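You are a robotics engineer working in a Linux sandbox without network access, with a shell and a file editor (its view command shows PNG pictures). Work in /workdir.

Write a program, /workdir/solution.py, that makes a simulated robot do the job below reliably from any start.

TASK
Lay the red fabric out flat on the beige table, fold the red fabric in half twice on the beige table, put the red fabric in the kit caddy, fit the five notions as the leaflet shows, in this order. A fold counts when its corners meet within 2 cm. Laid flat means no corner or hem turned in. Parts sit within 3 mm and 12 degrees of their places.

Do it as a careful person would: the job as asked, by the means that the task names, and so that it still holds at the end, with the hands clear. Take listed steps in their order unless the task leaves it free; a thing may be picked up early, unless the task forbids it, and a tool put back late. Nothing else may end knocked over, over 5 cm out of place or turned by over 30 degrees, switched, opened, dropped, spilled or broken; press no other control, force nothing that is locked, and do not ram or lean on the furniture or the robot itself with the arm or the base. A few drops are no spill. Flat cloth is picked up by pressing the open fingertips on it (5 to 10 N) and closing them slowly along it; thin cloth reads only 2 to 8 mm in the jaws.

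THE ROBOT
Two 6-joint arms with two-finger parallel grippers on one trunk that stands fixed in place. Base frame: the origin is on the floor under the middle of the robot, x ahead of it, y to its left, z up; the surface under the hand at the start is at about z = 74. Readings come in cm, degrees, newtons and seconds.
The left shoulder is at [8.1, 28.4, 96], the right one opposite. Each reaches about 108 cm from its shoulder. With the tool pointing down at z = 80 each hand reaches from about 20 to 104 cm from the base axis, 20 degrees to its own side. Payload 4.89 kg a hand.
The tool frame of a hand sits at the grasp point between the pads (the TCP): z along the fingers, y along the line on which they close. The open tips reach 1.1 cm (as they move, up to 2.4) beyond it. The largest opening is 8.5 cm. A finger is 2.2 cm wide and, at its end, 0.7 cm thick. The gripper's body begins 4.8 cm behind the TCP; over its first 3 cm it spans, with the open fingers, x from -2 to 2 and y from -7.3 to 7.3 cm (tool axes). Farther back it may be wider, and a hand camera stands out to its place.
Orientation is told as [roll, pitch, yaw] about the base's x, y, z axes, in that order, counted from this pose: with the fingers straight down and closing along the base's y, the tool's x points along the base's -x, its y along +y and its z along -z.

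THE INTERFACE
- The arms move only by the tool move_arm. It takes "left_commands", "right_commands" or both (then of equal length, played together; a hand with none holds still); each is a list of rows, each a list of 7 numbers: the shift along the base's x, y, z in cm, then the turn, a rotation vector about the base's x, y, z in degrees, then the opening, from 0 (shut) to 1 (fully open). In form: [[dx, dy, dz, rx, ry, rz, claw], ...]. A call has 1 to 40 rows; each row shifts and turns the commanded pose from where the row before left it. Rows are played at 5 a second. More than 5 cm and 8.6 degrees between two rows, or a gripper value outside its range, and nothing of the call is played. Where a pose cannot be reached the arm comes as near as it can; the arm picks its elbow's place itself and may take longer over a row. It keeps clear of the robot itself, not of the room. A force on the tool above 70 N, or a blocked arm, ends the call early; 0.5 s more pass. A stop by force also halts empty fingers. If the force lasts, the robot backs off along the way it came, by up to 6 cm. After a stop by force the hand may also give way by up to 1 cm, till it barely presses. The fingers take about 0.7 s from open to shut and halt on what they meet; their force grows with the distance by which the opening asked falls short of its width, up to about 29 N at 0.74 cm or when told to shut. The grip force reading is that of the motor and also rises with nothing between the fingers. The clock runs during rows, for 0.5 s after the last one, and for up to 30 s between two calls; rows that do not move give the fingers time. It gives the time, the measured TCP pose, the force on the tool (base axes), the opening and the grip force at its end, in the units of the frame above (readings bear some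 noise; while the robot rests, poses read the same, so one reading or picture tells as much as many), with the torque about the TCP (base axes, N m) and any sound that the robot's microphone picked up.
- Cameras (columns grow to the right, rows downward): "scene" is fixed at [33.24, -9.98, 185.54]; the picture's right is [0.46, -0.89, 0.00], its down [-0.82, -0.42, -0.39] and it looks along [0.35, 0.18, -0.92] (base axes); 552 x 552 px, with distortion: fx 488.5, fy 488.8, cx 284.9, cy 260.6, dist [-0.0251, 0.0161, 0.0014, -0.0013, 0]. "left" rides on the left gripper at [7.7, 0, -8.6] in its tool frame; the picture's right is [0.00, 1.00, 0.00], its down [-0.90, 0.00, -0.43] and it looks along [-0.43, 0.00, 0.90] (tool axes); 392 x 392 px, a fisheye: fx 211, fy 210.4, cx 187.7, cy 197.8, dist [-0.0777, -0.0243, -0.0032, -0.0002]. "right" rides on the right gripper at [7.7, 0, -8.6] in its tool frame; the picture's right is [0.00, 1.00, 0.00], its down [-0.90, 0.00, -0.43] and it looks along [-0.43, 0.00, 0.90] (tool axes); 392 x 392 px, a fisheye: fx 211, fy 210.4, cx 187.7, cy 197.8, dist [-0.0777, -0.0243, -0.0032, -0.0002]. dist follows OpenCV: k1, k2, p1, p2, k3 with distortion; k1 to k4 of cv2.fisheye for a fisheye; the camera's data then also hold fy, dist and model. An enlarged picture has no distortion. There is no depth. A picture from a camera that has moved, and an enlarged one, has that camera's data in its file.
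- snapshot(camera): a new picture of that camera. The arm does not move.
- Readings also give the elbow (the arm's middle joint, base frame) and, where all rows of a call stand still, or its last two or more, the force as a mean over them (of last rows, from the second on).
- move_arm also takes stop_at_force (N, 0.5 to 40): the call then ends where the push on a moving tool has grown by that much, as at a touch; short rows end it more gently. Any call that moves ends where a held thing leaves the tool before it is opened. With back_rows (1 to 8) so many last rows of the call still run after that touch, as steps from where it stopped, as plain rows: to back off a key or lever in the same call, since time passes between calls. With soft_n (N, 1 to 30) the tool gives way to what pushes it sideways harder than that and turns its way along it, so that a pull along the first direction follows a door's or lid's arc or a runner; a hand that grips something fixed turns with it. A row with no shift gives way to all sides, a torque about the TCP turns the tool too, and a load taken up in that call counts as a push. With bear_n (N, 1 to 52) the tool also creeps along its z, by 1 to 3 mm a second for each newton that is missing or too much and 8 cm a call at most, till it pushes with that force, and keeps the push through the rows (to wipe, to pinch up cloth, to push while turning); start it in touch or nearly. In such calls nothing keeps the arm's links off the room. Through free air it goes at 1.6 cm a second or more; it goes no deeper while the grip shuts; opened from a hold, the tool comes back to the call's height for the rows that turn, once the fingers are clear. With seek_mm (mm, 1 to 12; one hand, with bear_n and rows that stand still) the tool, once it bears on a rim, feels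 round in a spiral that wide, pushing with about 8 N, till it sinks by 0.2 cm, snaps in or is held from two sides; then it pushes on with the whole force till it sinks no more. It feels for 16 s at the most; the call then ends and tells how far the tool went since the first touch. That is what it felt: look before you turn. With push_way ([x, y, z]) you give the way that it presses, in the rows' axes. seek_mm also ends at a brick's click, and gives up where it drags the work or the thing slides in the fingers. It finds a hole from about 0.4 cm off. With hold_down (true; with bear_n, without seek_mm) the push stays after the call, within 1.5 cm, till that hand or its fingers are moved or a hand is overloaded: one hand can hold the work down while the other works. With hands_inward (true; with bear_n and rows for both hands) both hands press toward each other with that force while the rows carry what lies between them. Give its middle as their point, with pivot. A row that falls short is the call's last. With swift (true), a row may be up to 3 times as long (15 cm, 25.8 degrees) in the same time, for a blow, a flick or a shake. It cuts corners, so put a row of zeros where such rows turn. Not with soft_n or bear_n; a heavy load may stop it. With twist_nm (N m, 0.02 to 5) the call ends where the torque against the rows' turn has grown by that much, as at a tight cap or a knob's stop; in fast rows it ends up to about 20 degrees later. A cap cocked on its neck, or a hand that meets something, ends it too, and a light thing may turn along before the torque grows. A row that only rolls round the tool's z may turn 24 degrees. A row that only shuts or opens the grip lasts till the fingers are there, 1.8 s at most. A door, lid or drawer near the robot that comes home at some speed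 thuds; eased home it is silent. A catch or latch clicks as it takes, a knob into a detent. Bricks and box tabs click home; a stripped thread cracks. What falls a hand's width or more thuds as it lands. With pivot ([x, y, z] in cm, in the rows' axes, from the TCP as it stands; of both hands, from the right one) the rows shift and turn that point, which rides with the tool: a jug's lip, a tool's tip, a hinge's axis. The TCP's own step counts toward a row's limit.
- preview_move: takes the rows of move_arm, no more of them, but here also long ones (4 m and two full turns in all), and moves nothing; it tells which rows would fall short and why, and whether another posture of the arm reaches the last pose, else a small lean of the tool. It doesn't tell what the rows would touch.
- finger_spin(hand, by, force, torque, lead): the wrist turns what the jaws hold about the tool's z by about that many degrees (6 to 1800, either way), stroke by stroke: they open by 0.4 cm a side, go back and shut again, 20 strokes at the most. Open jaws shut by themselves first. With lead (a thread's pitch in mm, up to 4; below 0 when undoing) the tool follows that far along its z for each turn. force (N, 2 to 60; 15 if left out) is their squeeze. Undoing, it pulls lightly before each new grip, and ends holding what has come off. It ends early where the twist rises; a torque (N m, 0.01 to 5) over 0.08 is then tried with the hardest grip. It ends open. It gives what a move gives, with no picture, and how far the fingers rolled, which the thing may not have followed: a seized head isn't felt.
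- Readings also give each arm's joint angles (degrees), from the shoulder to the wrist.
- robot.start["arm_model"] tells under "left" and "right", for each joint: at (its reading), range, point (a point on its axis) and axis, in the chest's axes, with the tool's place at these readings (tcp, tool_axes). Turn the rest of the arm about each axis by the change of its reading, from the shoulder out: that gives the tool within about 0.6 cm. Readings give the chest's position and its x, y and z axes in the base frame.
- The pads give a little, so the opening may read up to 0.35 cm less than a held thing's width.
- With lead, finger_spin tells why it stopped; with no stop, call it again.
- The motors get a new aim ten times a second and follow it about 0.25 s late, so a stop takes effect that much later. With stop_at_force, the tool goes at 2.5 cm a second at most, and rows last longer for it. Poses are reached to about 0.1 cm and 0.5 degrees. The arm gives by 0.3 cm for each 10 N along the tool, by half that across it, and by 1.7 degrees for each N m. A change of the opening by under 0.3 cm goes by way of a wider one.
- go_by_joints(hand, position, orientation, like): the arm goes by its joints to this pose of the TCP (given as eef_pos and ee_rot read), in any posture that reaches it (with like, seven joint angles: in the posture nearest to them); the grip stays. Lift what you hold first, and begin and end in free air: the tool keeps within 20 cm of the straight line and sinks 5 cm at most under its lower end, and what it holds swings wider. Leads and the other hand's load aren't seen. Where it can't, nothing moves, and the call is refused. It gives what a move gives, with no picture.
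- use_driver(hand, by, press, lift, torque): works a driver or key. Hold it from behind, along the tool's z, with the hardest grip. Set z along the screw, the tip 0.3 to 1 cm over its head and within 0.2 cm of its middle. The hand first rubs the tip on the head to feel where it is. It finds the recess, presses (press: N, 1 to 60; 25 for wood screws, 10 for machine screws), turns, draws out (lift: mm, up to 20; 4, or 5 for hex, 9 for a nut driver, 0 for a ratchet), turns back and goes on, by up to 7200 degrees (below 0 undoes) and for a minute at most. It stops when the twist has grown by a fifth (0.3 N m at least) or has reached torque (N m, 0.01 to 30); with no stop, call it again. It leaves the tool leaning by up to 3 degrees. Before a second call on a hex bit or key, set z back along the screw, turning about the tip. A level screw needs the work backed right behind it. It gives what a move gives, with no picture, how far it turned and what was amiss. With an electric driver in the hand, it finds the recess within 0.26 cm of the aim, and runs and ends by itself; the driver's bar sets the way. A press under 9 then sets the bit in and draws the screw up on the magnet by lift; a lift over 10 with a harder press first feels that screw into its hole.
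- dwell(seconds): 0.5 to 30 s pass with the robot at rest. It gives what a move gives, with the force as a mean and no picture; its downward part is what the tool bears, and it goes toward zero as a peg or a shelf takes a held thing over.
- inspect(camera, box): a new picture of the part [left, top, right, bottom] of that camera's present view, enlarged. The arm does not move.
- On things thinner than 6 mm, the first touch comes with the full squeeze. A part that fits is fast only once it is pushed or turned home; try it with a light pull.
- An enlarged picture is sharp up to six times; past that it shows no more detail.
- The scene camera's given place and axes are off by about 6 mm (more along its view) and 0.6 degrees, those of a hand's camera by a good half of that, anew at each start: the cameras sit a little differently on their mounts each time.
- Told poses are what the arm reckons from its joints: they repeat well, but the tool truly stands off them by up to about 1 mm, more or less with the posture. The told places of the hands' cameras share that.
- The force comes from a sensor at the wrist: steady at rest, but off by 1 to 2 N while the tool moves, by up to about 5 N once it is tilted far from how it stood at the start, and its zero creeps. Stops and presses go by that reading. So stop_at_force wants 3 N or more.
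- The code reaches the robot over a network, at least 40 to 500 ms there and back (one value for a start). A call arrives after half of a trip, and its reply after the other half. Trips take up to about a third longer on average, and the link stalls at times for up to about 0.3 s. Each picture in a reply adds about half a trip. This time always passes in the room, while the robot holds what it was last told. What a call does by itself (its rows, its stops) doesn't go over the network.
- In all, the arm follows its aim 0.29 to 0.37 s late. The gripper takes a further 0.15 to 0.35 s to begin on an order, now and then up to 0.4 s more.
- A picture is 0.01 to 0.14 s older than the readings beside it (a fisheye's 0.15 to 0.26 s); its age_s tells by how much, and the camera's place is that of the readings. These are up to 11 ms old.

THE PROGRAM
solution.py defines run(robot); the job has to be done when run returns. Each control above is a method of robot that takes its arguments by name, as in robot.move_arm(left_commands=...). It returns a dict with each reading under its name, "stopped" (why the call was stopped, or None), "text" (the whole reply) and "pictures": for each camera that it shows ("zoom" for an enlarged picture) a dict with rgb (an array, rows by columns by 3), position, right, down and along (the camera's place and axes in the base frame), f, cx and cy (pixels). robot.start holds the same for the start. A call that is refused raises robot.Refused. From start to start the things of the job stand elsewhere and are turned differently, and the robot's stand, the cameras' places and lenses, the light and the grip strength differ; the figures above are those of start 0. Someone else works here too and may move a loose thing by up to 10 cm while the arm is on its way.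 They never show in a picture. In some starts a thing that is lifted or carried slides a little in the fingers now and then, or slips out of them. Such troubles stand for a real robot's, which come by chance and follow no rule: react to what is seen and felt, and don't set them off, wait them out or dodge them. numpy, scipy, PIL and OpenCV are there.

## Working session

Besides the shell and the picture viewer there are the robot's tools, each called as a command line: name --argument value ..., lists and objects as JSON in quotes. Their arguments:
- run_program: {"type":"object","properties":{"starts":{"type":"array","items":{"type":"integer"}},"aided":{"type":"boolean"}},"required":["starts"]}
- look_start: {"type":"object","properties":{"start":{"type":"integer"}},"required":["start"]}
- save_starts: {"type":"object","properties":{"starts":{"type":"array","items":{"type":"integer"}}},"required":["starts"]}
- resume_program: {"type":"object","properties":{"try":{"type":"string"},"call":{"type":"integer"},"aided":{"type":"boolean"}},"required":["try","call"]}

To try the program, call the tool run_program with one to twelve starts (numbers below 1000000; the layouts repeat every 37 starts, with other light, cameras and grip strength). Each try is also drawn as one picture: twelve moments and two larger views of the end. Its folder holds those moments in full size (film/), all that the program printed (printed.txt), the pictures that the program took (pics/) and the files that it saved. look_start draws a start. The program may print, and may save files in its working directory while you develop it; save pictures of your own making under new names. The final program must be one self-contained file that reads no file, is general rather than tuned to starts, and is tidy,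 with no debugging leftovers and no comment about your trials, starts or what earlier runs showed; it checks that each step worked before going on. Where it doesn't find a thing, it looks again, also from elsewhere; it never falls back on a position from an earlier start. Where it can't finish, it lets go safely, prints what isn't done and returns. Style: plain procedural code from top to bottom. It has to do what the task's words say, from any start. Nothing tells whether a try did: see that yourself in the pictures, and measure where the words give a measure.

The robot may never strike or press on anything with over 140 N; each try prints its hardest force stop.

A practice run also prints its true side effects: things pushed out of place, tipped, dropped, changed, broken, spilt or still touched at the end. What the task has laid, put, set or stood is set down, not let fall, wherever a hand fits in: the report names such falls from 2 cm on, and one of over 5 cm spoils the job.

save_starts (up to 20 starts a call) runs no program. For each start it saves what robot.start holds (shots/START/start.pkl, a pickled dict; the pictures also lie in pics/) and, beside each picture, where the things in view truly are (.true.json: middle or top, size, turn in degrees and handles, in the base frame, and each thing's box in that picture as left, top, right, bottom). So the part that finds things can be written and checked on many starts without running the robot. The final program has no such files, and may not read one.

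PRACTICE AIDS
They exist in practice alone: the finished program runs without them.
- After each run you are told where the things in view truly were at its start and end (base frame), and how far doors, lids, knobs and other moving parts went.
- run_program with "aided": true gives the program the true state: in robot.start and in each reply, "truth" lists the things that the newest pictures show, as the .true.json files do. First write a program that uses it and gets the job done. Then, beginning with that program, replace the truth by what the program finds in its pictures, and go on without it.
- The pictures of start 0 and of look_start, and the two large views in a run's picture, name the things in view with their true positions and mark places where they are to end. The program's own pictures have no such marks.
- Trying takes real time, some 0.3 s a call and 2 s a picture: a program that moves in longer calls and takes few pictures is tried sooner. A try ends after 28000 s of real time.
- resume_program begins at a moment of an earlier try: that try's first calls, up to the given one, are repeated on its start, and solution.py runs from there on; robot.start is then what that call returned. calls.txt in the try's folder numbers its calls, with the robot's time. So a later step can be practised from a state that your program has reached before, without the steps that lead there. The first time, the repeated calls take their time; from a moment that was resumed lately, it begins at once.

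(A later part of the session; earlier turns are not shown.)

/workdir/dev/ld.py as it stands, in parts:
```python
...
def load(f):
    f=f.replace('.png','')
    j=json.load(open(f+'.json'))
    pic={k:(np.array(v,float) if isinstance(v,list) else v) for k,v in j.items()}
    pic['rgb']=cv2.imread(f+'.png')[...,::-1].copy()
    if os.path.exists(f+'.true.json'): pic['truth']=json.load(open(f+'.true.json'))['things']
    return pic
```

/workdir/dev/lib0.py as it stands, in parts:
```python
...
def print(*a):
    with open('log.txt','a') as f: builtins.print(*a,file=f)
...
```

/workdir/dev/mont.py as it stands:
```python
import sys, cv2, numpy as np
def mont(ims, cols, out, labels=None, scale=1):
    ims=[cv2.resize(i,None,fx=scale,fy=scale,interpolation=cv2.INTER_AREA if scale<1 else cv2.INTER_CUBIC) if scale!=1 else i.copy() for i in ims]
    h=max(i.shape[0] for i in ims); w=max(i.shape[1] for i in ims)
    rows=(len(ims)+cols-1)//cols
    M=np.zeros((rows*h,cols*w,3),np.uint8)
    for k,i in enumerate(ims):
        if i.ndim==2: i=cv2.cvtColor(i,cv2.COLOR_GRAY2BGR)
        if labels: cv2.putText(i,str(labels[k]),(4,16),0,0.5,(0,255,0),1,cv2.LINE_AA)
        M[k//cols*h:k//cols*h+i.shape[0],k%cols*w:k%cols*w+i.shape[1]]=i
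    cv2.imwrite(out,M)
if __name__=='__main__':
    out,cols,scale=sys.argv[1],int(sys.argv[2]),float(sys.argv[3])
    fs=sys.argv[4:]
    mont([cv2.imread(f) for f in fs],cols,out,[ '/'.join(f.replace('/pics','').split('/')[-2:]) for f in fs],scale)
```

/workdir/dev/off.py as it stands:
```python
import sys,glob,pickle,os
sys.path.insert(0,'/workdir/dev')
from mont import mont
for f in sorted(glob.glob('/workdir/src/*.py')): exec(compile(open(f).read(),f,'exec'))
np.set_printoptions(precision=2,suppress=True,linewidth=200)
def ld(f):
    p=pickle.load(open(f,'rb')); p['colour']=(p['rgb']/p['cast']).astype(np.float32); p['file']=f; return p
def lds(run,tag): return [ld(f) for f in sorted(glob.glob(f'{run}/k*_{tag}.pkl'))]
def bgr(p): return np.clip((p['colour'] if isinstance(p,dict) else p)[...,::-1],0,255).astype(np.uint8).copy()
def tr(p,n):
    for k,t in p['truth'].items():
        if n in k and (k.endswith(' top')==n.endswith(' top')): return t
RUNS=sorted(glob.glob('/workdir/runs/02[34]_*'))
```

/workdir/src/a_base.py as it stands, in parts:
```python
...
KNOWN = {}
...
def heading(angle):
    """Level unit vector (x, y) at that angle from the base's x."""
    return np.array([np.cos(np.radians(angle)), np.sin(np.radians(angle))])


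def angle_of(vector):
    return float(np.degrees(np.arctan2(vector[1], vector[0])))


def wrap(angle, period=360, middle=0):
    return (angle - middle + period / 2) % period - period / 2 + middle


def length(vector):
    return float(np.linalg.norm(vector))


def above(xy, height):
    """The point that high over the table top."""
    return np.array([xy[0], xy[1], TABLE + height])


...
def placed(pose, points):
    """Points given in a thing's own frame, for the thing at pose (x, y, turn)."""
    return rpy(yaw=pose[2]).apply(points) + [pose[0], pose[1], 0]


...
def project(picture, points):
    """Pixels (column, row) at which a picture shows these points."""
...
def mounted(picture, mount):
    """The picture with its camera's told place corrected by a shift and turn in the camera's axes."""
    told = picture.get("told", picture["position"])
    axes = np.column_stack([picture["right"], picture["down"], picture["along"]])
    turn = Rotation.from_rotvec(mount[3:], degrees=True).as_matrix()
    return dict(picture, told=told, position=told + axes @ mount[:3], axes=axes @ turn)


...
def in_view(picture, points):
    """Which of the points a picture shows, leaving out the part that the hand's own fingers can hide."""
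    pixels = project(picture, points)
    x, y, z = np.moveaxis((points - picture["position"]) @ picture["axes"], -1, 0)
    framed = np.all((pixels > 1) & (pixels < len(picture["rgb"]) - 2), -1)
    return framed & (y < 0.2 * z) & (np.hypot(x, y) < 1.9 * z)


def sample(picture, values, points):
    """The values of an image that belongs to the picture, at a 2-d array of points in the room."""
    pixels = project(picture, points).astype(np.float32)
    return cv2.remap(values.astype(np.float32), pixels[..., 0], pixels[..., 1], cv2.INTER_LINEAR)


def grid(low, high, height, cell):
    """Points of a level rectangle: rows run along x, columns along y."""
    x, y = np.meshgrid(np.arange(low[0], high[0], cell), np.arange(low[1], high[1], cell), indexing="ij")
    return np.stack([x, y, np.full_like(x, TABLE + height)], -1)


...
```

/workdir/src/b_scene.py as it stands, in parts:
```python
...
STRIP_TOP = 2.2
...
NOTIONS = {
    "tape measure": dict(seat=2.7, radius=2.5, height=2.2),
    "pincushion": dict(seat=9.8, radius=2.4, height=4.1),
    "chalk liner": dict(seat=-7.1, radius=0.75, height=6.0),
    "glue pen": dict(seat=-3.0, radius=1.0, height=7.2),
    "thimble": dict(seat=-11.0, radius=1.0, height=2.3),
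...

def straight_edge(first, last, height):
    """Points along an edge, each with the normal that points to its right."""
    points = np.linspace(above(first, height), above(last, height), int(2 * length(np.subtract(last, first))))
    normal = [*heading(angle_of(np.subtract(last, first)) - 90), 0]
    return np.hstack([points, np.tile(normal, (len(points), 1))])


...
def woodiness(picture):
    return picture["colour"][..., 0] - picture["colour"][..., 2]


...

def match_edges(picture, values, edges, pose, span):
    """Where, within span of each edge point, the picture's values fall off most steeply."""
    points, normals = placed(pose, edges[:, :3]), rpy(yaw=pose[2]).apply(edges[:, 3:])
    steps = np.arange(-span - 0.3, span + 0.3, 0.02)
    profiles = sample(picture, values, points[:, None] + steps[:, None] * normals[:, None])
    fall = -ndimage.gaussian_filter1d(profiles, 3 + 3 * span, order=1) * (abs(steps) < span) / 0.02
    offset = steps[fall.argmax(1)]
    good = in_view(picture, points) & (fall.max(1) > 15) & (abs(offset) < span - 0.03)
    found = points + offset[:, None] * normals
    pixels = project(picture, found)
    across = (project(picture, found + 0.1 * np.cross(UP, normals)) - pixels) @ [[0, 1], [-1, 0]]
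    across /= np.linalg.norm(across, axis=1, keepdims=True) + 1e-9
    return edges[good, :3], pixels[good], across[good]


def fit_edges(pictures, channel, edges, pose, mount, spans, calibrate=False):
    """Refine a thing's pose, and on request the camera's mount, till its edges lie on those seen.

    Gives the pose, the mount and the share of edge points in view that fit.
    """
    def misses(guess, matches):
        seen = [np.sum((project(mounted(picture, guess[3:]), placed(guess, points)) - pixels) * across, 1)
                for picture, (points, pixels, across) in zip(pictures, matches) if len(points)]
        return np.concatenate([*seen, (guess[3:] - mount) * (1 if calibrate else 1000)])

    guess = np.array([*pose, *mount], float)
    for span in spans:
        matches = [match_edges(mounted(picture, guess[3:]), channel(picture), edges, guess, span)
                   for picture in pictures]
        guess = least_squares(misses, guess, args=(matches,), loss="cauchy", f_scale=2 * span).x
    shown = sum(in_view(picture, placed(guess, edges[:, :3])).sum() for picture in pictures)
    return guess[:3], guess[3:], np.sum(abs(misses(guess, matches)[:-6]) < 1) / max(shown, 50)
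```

View /workdir/v/a.png

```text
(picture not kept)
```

```bash
cd /workdir && cat > /tmp/t.py <<'E'
exec(open('/workdir/dev/off.py').read())
KNOWN['fitted']=[]
def model(d):
    zs,zr,ws,wt,xf,xb=d[:6]
    def se(a,b,h,n,nor): return np.hstack([np.linspace(above(a,h),above(b,h),n),np.tile(nor,(n,1))])
    E=[se((xf,13),(xf,-13),zs,50,(-1,0,0)),se((xb,13),(xb,-13),zr,50,(1,0,0))]
    for s in(1,-1): E+=[se((-3.5,s*ws),(3,s*ws),zs,14,(0,s,0)),se((5,s*wt),(24,s*wt),zr,38,(0,s,0))]
    for y,r in zip(d[6:10],d[10:14]):
        sp=np.array([[*heading(a),0] for a in range(0,360,12)]); E.append(np.hstack([above((0,y),zs)+r*sp,-sp]))
    return np.vstack(E)
d0=np.array([2.0,3.7,13.7,13.7,-4,25,-7.1,-3,2.7,9.8,.8,1.05,2.55,2.45])
for r in RUNS:
    P=lds(r,'caddy'); T=tr(P[0],'kit caddy'); c=np.array(T['centre'][:2])
    g=np.r_[c[0]-10.5,c[1],0,np.zeros(6),d0]
    for span in (1.2,.6,.4,.3,.25):
        M=[]
        E=model(g[9:])
        for p in P:
            pts,pix,ac=match_edges(mounted(p,g[3:9]),woodiness(p),E,g,span)
            M.append(([int(np.argmin(np.linalg.norm(E[:,:3]-q,axis=1))) for q in pts],pix,ac))
        def f(g):
            E=model(g[9:])
            return np.concatenate([np.sum((project(mounted(p,g[3:9]),placed(g,E[i,:3]))-pix)*ac,1) for p,(i,pix,ac) in zip(P,M)]+[g[3:9],[(g[10]-3.7)*300],(g[9:]-d0)*.5])
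        g=least_squares(f,g,loss='soft_l1',f_scale=span).x
    print(r[-7:],T['size'],T['yaw'],g[:3]-[*c,0],g[3:9],g[9:],np.median(abs(f(g))).round(2))
E
python3 /tmp/t.py
```

```text
start16 [27.4, 29.0, 3.4] -90.0 [-10.58  -0.01  -0.1 ] [0.13 0.19 0.59 0.12 0.04 0.02] [ 2.39  3.7  13.67 13.77 -4.07 25.23 -7.09 -2.99  2.66  9.62  0.64  0.87  2.38  2.41] 0.28
start11 [27.4, 29.0, 3.4] -90.0 [-10.44  -0.17  -0.17] [ 0.33 -0.2   0.7  -0.26 -0.14  0.03] [ 2.02  3.7  13.72 13.57 -4.06 24.61 -7.06 -2.97  2.64  9.77  0.7   0.95  2.5   2.41] 0.29
start12 [27.4, 29.0, 3.4] -90.0 [-10.38   0.     0.07] [-0.2  -0.26 -0.46  0.26 -0.04 -0.18] [ 2.18  3.7  13.76 13.69 -4.12 24.93 -7.1  -2.99  2.61  9.78  0.67  0.93  2.49  2.45] 0.26
start13 [27.4, 29.0, 3.4] -90.0 [-10.67   0.02  -0.16] [-0.02 -0.06  0.23  0.27 -0.2   0.46] [ 2.34  3.7  13.56 13.62 -4.07 24.77 -7.03 -2.97  2.49  9.58  0.63  0.86  2.5   2.4 ] 0.29
start17 [27.4, 29.0, 3.4] -90.0 [-10.58   0.04   0.28] [ 0.05  0.13 -0.87 -0.04  0.31  0.07] [ 2.32  3.7  13.76 13.76 -4.13 25.17 -7.1  -2.99  2.52  9.75  0.6   0.84  2.51  2.31] 0.33
start19 [27.4, 29.0, 3.4] -90.0 [-10.64   0.02   0.17] [-0.03  0.34  0.23  0.3   0.39 -0.19] [ 2.25  3.7  13.76 13.74 -4.06 25.11 -7.11 -2.98  2.69  9.82  0.75  1.    2.52  2.44] 0.14
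_start3 [27.4, 29.0, 3.4] -90.0 [-10.58   0.02  -0.21] [-0.04  0.22 -0.8   0.55 -0.12  0.11] [ 2.17  3.7  13.8  13.71 -4.09 25.03 -7.1  -2.98  2.67  9.81  0.7   0.95  2.51  2.42] 0.24
_start5 [27.4, 29.0, 3.4] -90.0 [-10.52   0.15  -0.02] [ 0.03 -0.05  0.89  0.06 -0.5  -0.25] [ 0.96  3.7  14.05 13.22 -4.24 23.59 -7.21 -3.04  2.51  9.76  0.6   0.83  2.56  2.47] 0.31
```

```bash
cd /workdir && sed -i 's/woodiness(p)/brightness(p)/; s/    E=\[se((xf,13),(xf,-13),zs,50,(-1,0,0)),.*/    E=[se((xf,13),(xf,-13),zs,50,(-1,0,0))]/; s/,se((5,s\*wt),(24,s\*wt),zr,38,(0,s,0))//; s/\[(g\[10\]-3.7)\*300\]/[(g[9]-2.2)*300]/; s/d0=np.array(\[2.0/d0=np.array([2.2/' /tmp/t.py && python3 /tmp/t.py; python3 - <<'E'
exec(open('/workdir/dev/off.py').read())
ims=[]
for r in RUNS[1:5]:
    p=lds(r,'table')[2]; ims.append(bgr(p))
for r in RUNS[1:5]:
    p=lds(r,'caddy')[0]; ims.append(cv2.resize(bgr(p)[120:260,40:180],None,fx=2.8,fy=2.8,interpolation=cv2.INTER_NEAREST))
mont(ims,4,'v/a.png',scale=0.8)
E
```

```text
start16 [27.4, 29.0, 3.4] -90.0 [-10.57  -0.01  -0.24] [ 0.16  0.09  0.73  0.08 -0.02  0.04] [ 2.2   3.7  13.7  13.7  -4.01 25.   -7.11 -3.    2.69  9.79  0.8   1.04  2.54  2.44] 0.08
start11 [27.4, 29.0, 3.4] -90.0 [-10.45  -0.17  -0.14] [ 0.38 -0.19  0.67 -0.29 -0.22 -0.07] [ 2.2   3.7  13.62 13.7  -3.99 25.   -7.05 -2.96  2.7   9.73  0.78  1.02  2.51  2.42] 0.09
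start12 [27.4, 29.0, 3.4] -90.0 [-10.39   0.01   0.02] [-0.16 -0.28 -0.53  0.12 -0.11 -0.19] [ 2.2   3.7  13.73 13.7  -4.05 25.   -7.13 -3.01  2.7   9.81  0.77  1.02  2.53  2.44] 0.08
start13 [27.4, 29.0, 3.4] -90.0 [-10.64   0.04  -0.24] [ 0.05 -0.05  0.16  0.22 -0.3   0.32] [ 2.2   3.7  13.7  13.7  -4.02 25.   -7.11 -3.    2.68  9.77  0.79  1.03  2.53  2.44] 0.09
start17 [27.4, 29.0, 3.4] -90.0 [-10.57   0.05   0.05] [ 0.11  0.05 -0.93 -0.28  0.16  0.15] [ 2.2   3.7  13.76 13.7  -4.05 25.   -7.15 -3.01  2.72  9.86  0.78  1.03  2.54  2.45] 0.09
start19 [27.4, 29.0, 3.4] -90.0 [-10.64   0.02   0.21] [-0.02  0.27  0.34  0.25  0.38 -0.22] [ 2.2   3.7  13.7  13.7  -4.03 25.   -7.1  -2.99  2.71  9.8   0.79  1.03  2.53  2.44] 0.09
_start3 [27.4, 29.0, 3.4] -90.0 [-10.56   0.01  -0.16] [-0.02  0.18 -0.86  0.42 -0.14  0.04] [ 2.2   3.7  13.75 13.7  -4.08 25.   -7.14 -3.01  2.72  9.84  0.75  1.    2.53  2.44] 0.1
_start5 [27.4, 29.0, 3.4] -90.0 [-10.48   0.18   0.04] [ 0.02  0.26  0.15 -0.09 -0.41 -0.39] [ 2.2   3.7  13.68 13.7  -4.02 25.   -7.1  -3.    2.68  9.76  0.78  1.02  2.52  2.43] 0.08
```

View /workdir/v/a.png

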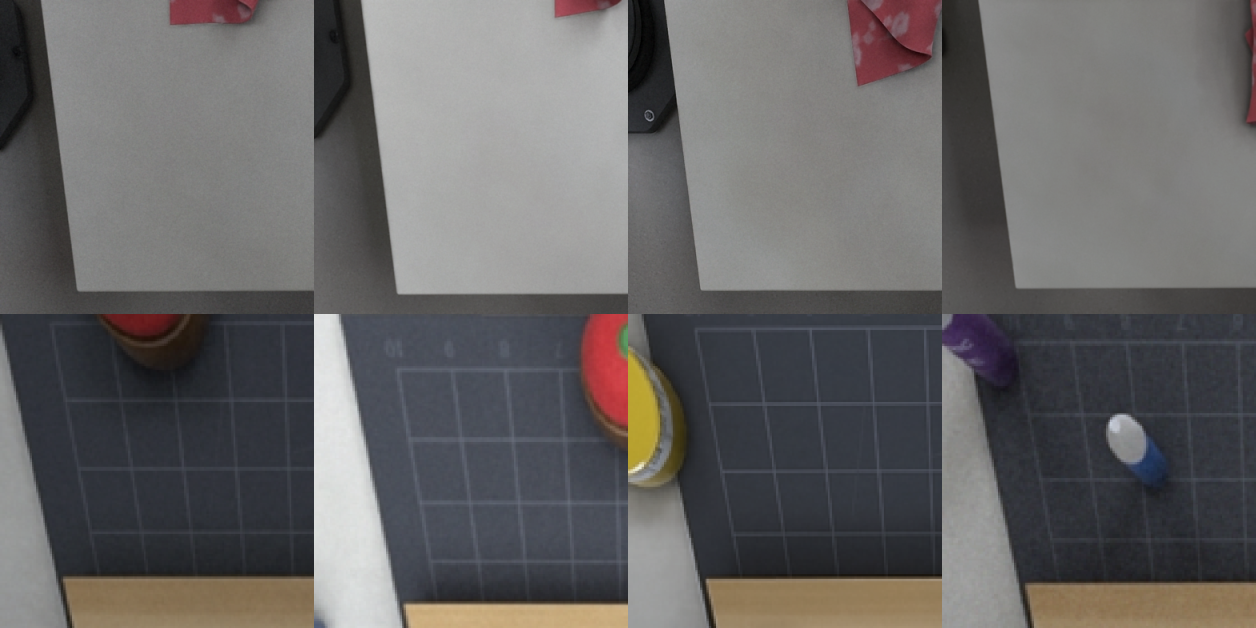

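```bash
cd /workdir && python3 - <<'E'
s=open('src/b_scene.py').read()
a=s.index('def straight_edge'); b=s.index('def match_edges')
s=s[:a]+'''def outline(first, last, height):
    """Edge points along a straight outline: place, normal to its right, and 1 to mark an outline."""
    points = np.linspace(above(first, height), above(last, height), int(2 * length(np.subtract(last, first))))
    normal = [*heading(angle_of(np.subtract(last, first)) - 90), 0]
    return np.hstack([points, np.tile([*normal, 1], (len(points), 1))])


def caddy_edges():
    edges = [outline((-4, 13), (-4, -13), STRIP_TOP)]
    for name, notion in NOTIONS.items():
        if name != "thimble" and name not in KNOWN["fitted"]:
            spokes = np.array([[*heading(angle), 0] for angle in range(0, 360, 12)])
            rim = above((0, notion["seat"]), STRIP_TOP) + (notion["radius"] + 0.04) * spokes
            edges.append(np.hstack([rim, -spokes, np.zeros((len(rim), 1))]))
    return np.vstack(edges)


def table_edges():
    return np.vstack([outline((0, 40), (0, 1), 0), outline((1, 0), (35, 0), 0)])


'''+s[b:]
s=s.replace("def match_edges(picture, values, edges, pose, span):","def match_edges(picture, edges, pose, span):").replace("the picture's values fall off","the picture darkens")
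s=s.replace("apply(edges[:, 3:])","apply(edges[:, 3:6])").replace("sample(picture, values, points[:, None]",'sample(picture, picture["colour"].mean(-1), points[:, None]')
s=s.replace("""    good = in_view(picture, points) & (fall""","""    side_shows = (edges[:, 6] > 0) & (np.sum((picture["position"] - points) * normals, 1) > 0)
    good = in_view(picture, points) & ~side_shows & (fall""")
s=s.replace("pictures, channel, edges","pictures, edges").replace("""channel(picture), edges, guess, span)
                   for picture in pictures]""","edges, guess, span) for picture in pictures]")
open('src/b_scene.py','w').write(s)
E
python3 - <<'E'
exec(open('/workdir/dev/off.py').read())
KNOWN['fitted']=[]
for r in RUNS:
    P=lds(r,'caddy'); c=np.array(tr(P[0],'kit caddy')['centre'][:2])
    pose,m,q=fit_edges(P,caddy_edges(),[c[0]-10.5+.3,c[1]-.3,1],np.zeros(6),(1.2,0.6,0.3,0.2),True)
    T=lds(r,'table')
    p2,m2,q2=fit_edges(T,table_edges(),[c[0]-27.7+.3,c[1]-75-.3,1],np.zeros(6),(1.5,0.6,0.3,0.2),True)
    pickle.dump((m,m2,pose,p2),open(r+'/mount.pkl','wb'))
    out=[]
    for tag,n,pts in (('pincushion','pincushion',[(0,0,4.05)]),('pincushion','pincushion',[(-1.2,0,3.4),(0,1.2,3.4)]),('tape','tape',[(1.6,0,2),(-1.6,0,2)]),('pen','glue pen',[(0,0,.8),(0,0,1.5)]),('chalk','chalk',[(0,0,1),(0,0,2)]),('thimble','thimble',[(0,0,.5),(0,0,1),(.5,0,1),(0,0,2.2)])):
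        v=[]
        for p in lds(r,tag):
            p=mounted(p,m); t=tr(p,n); v.append(sample(p,p['colour'],(np.array([*t['centre'][:2],t['foot_top_z'][0]])+pts)[None])[0])
        h=cv2.cvtColor(np.mean(v,(0,1))[None,None],cv2.COLOR_RGB2HSV)[0,0]; out.append('%3d %.2f %3d'%tuple(h))
    p=mounted(P[0],m)
    for pt in ((-3,0,76.2),(-5,12,74.3),(7,12.5,75.1)):
        h=cv2.cvtColor(sample(p,cv2.blur(p['colour'],(5,5)),placed(pose,[pt])[None]),cv2.COLOR_RGB2HSV)[0,0]; out.append('%3d %.2f %3d'%tuple(h))
    print(r[-2:],round(q,2),p2-[*c,0],round(q2,2),' | '.join(out))
E
```

```text
16 1.0 [-27.53 -74.82   0.04] 1.0 122 0.39 159 | 358 0.69 212 |  49 0.70 201 | 275 0.31 134 | 219 0.49 134 |  43 0.75 138 |  36 0.39 178 | 231 0.12  62 |  32 0.39 100
11 1.0 [-27.75 -74.87  -0.45] 1.0 126 0.42 104 | 357 0.71 140 |  48 0.66 165 | 269 0.36  82 | 220 0.52 110 |  42 0.78  91 |  34 0.39 130 | 222 0.14  43 |  33 0.38  70
12 1.0 [-27.37 -74.65   0.3 ] 1.0 126 0.40 160 | 357 0.69 189 |  50 0.61 233 | 274 0.29 105 | 220 0.47 137 |  42 0.73 137 |  36 0.37 198 | 226 0.13  57 |  32 0.37 126
13 1.0 [-27.78 -74.94  -0.34] 1.0 125 0.42 122 | 358 0.69 155 |  50 0.71 187 | 268 0.35  85 | 219 0.54 118 |  43 0.75 108 |  35 0.40 146 | 225 0.12  44 |  32 0.40  76
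17 1.0 [-27.61 -74.86   0.02] 1.0 125 0.40  83 | 358 0.74 113 |  49 0.68 170 | 271 0.43  85 | 217 0.70 100 |  42 0.76 120 |  34 0.40 144 | 230 0.11  47 |  33 0.37  77
19 1.0 [-27.66 -74.88   0.14] 1.0 125 0.42 108 | 357 0.70 113 |  49 0.68 186 | 265 0.48  86 | 218 0.69 105 |  45 0.68 143 |  34 0.39 165 | 224 0.15  59 |  32 0.37  87
t3 1.0 [-27.66 -75.01   0.19] 1.0 125 0.43 120 | 358 0.70 161 |  49 0.68 174 | 265 0.45 139 | 219 0.52 121 |  43 0.73 131 |  36 0.39 152 | 220 0.13  53 |  33 0.38  84
t5 1.0 [-27.49 -74.78   0.01] 1.0 124 0.41 148 | 359 0.67 200 |  54 0.65 227 | 264 0.38 201 | 217 0.67 139 |  44 0.72 166 |  37 0.38 180 | 220 0.12  62 |  33 0.35  99
```

```bash
cd /workdir && cat > /tmp/t.py <<'E'
exec(open('/workdir/dev/off.py').read())
SP={'pincushion':('pincushion',125,40,.18,4.0),'tape':('tape',51,12,.4,1.3),'pen':('glue pen',272,28,.2,2.5),'chalk':('chalk',217,20,.3,2.2),'thimble':('thimble',44,12,.5,1.1)}
def blob(p,c,h,hue,w,sat,mode):
    G=grid(c-6,c+6,h,0.05); col=cv2.GaussianBlur(sample(p,p['colour'],G),(0,0),1)
    H,Sa,V=cv2.split(cv2.cvtColor(col,cv2.COLOR_RGB2HSV))
    m=(abs(wrap(H-hue))<w)&(Sa>sat)&(Sa*V>10)
    m=ndimage.binary_opening(m,iterations=2)
    L,n=ndimage.label(m)
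    if not n: return
    cen=np.array(ndimage.center_of_mass(m,L,range(1,n+1))); ar=np.bincount(L.ravel())[1:]
    k=np.argmin(np.linalg.norm(cen-120,axis=1)+1e3*(ar<150)); m=L==k+1
    if mode==1: C=Sa*V; m&=C>0.35*np.percentile(C[m],80)
    if mode==2: m&=Sa>0.7*np.percentile(Sa[m],70)
    hull=cv2.convexHull(np.argwhere(m).astype(np.int32)); M=cv2.moments(hull)
    return above(G[0,0,:2]+0.05*np.array([M['m10'],M['m01']])/M['m00'],h),M['m00']*.0025
for mode in (0,1,2):
  E={k:[] for k in SP}
  for r in RUNS:
    m,m2,pose,p2=pickle.load(open(r+'/mount.pkl','rb')); out=[]
    for tag,(n,hue,w,sat,h) in SP.items():
        P=[mounted(p,m) for p in lds(r,tag)]; t=tr(P[1],n); c=np.array(t['centre'][:2]); off=pose[:2]+[10.55,0]-tr(P[0],'kit caddy')['centre'][:2]
        A=0;b=0;ar=[]
        for p in P:
            q=blob(p,c,h,hue,w,sat,mode)
            if q is None: continue
            d=q[0]-p['position']; d/=length(d); Q=np.eye(3)-np.outer(d,d); A=A+Q; b=b+Q@q[0]; ar.append(q[1])
        if len(ar)<2: out.append('-'); continue
        x=np.linalg.solve(A,b)-[*(c+off),t['foot_top_z'][0]]
        out.append('%5.2f %5.2f %4.2f a%4.1f'%(*x,np.mean(ar)))
        if t['tilt']<2 and length(x[:2])<.5: E[tag].append(x)
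    if mode==1: print(r[-2:],' |'.join(out))
  print(mode,*[f'{k}{np.mean(v,0)}{np.std(v,0)}' for k,v in E.items()])
E
python3 /tmp/t.py
```

```text
0 pincushion[-0.01  0.03  4.09][0.03 0.02 0.05] tape[0.03 0.04 2.07][0.03 0.03 0.06] pen[-0.05  0.07  2.16][0.08 0.08 0.25] chalk[-0.06  0.03  1.81][0.05 0.04 0.22] thimble[-0.02  0.04  0.97][0.05 0.04 0.07]
16 -0.05  0.00 4.10 a 0.8 |-0.02 -0.01 2.39 a22.1 |-0.07  0.12 2.35 a 3.3 |-0.13 -0.03 2.14 a 1.7 |-0.08 -0.08 1.35 a 3.5
11 -0.01  0.03 3.99 a 0.8 | 0.08  0.03 1.96 a21.1 |-0.11 -0.05 2.40 a 3.8 |-0.12  0.04 1.92 a 2.0 |-0.03  0.06 1.07 a 3.9
12  0.01  0.06 4.06 a 0.8 | 0.03  0.03 2.09 a22.4 |-0.17  0.16 2.46 a 3.0 |-0.10  0.03 1.99 a 1.8 |-0.02  0.07 0.84 a 3.2
13 -0.03  0.01 4.12 a 0.8 |-0.05  0.01 2.40 a21.9 | 0.05 -0.00 2.06 a 5.5 |-0.02 -0.04 1.88 a 2.0 |-0.04  0.03 1.87 a 2.4
17  0.01  0.02 4.16 a 0.8 |-0.00  0.04 2.13 a22.5 |-0.02  0.10 1.86 a 5.6 |-0.01  0.06 1.62 a 3.5 |-0.02  0.06 0.98 a 3.6
19 -2.31 -1.39 2.81 a 0.5 | 0.06  0.10 2.04 a21.3 |-0.05  0.12 2.05 a 5.9 |-0.02  0.11 1.64 a 3.5 |-0.03  0.09 1.41 a 3.1
t3  0.01  0.04 4.09 a 0.8 | 0.05  0.03 2.04 a22.4 | 0.08 -1.09 1.78 a 9.1 |-0.08  0.04 1.92 a 1.8 | 0.06  0.06 0.96 a 3.5
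t5  0.03  0.04 4.11 a 0.8 |-0.02 -0.01 2.12 a22.4 |-0.20  1.19 1.94 a 9.4 |-0.04  0.04 1.70 a 3.5 |-0.11 -0.04 1.00 a 3.4
1 pincushion[-0.01  0.03  4.09][0.03 0.02 0.05] tape[0.03 0.04 2.06][0.03 0.03 0.06] pen[-0.06  0.07  2.2 ][0.07 0.08 0.22] chalk[-0.07  0.03  1.85][0.04 0.05 0.17] thimble[-0.02  0.04  1.12][0.05 0.04 0.34]
2 pincushion[-0.01  0.03  4.09][0.03 0.02 0.05] tape[0.03 0.03 2.06][0.03 0.03 0.06] pen[-0.06  0.06  2.23][0.09 0.1  0.28] chalk[-0.07  0.03  1.93][0.05 0.05 0.24] thimble[-0.02  0.04  0.97][0.05 0.04 0.07]
```

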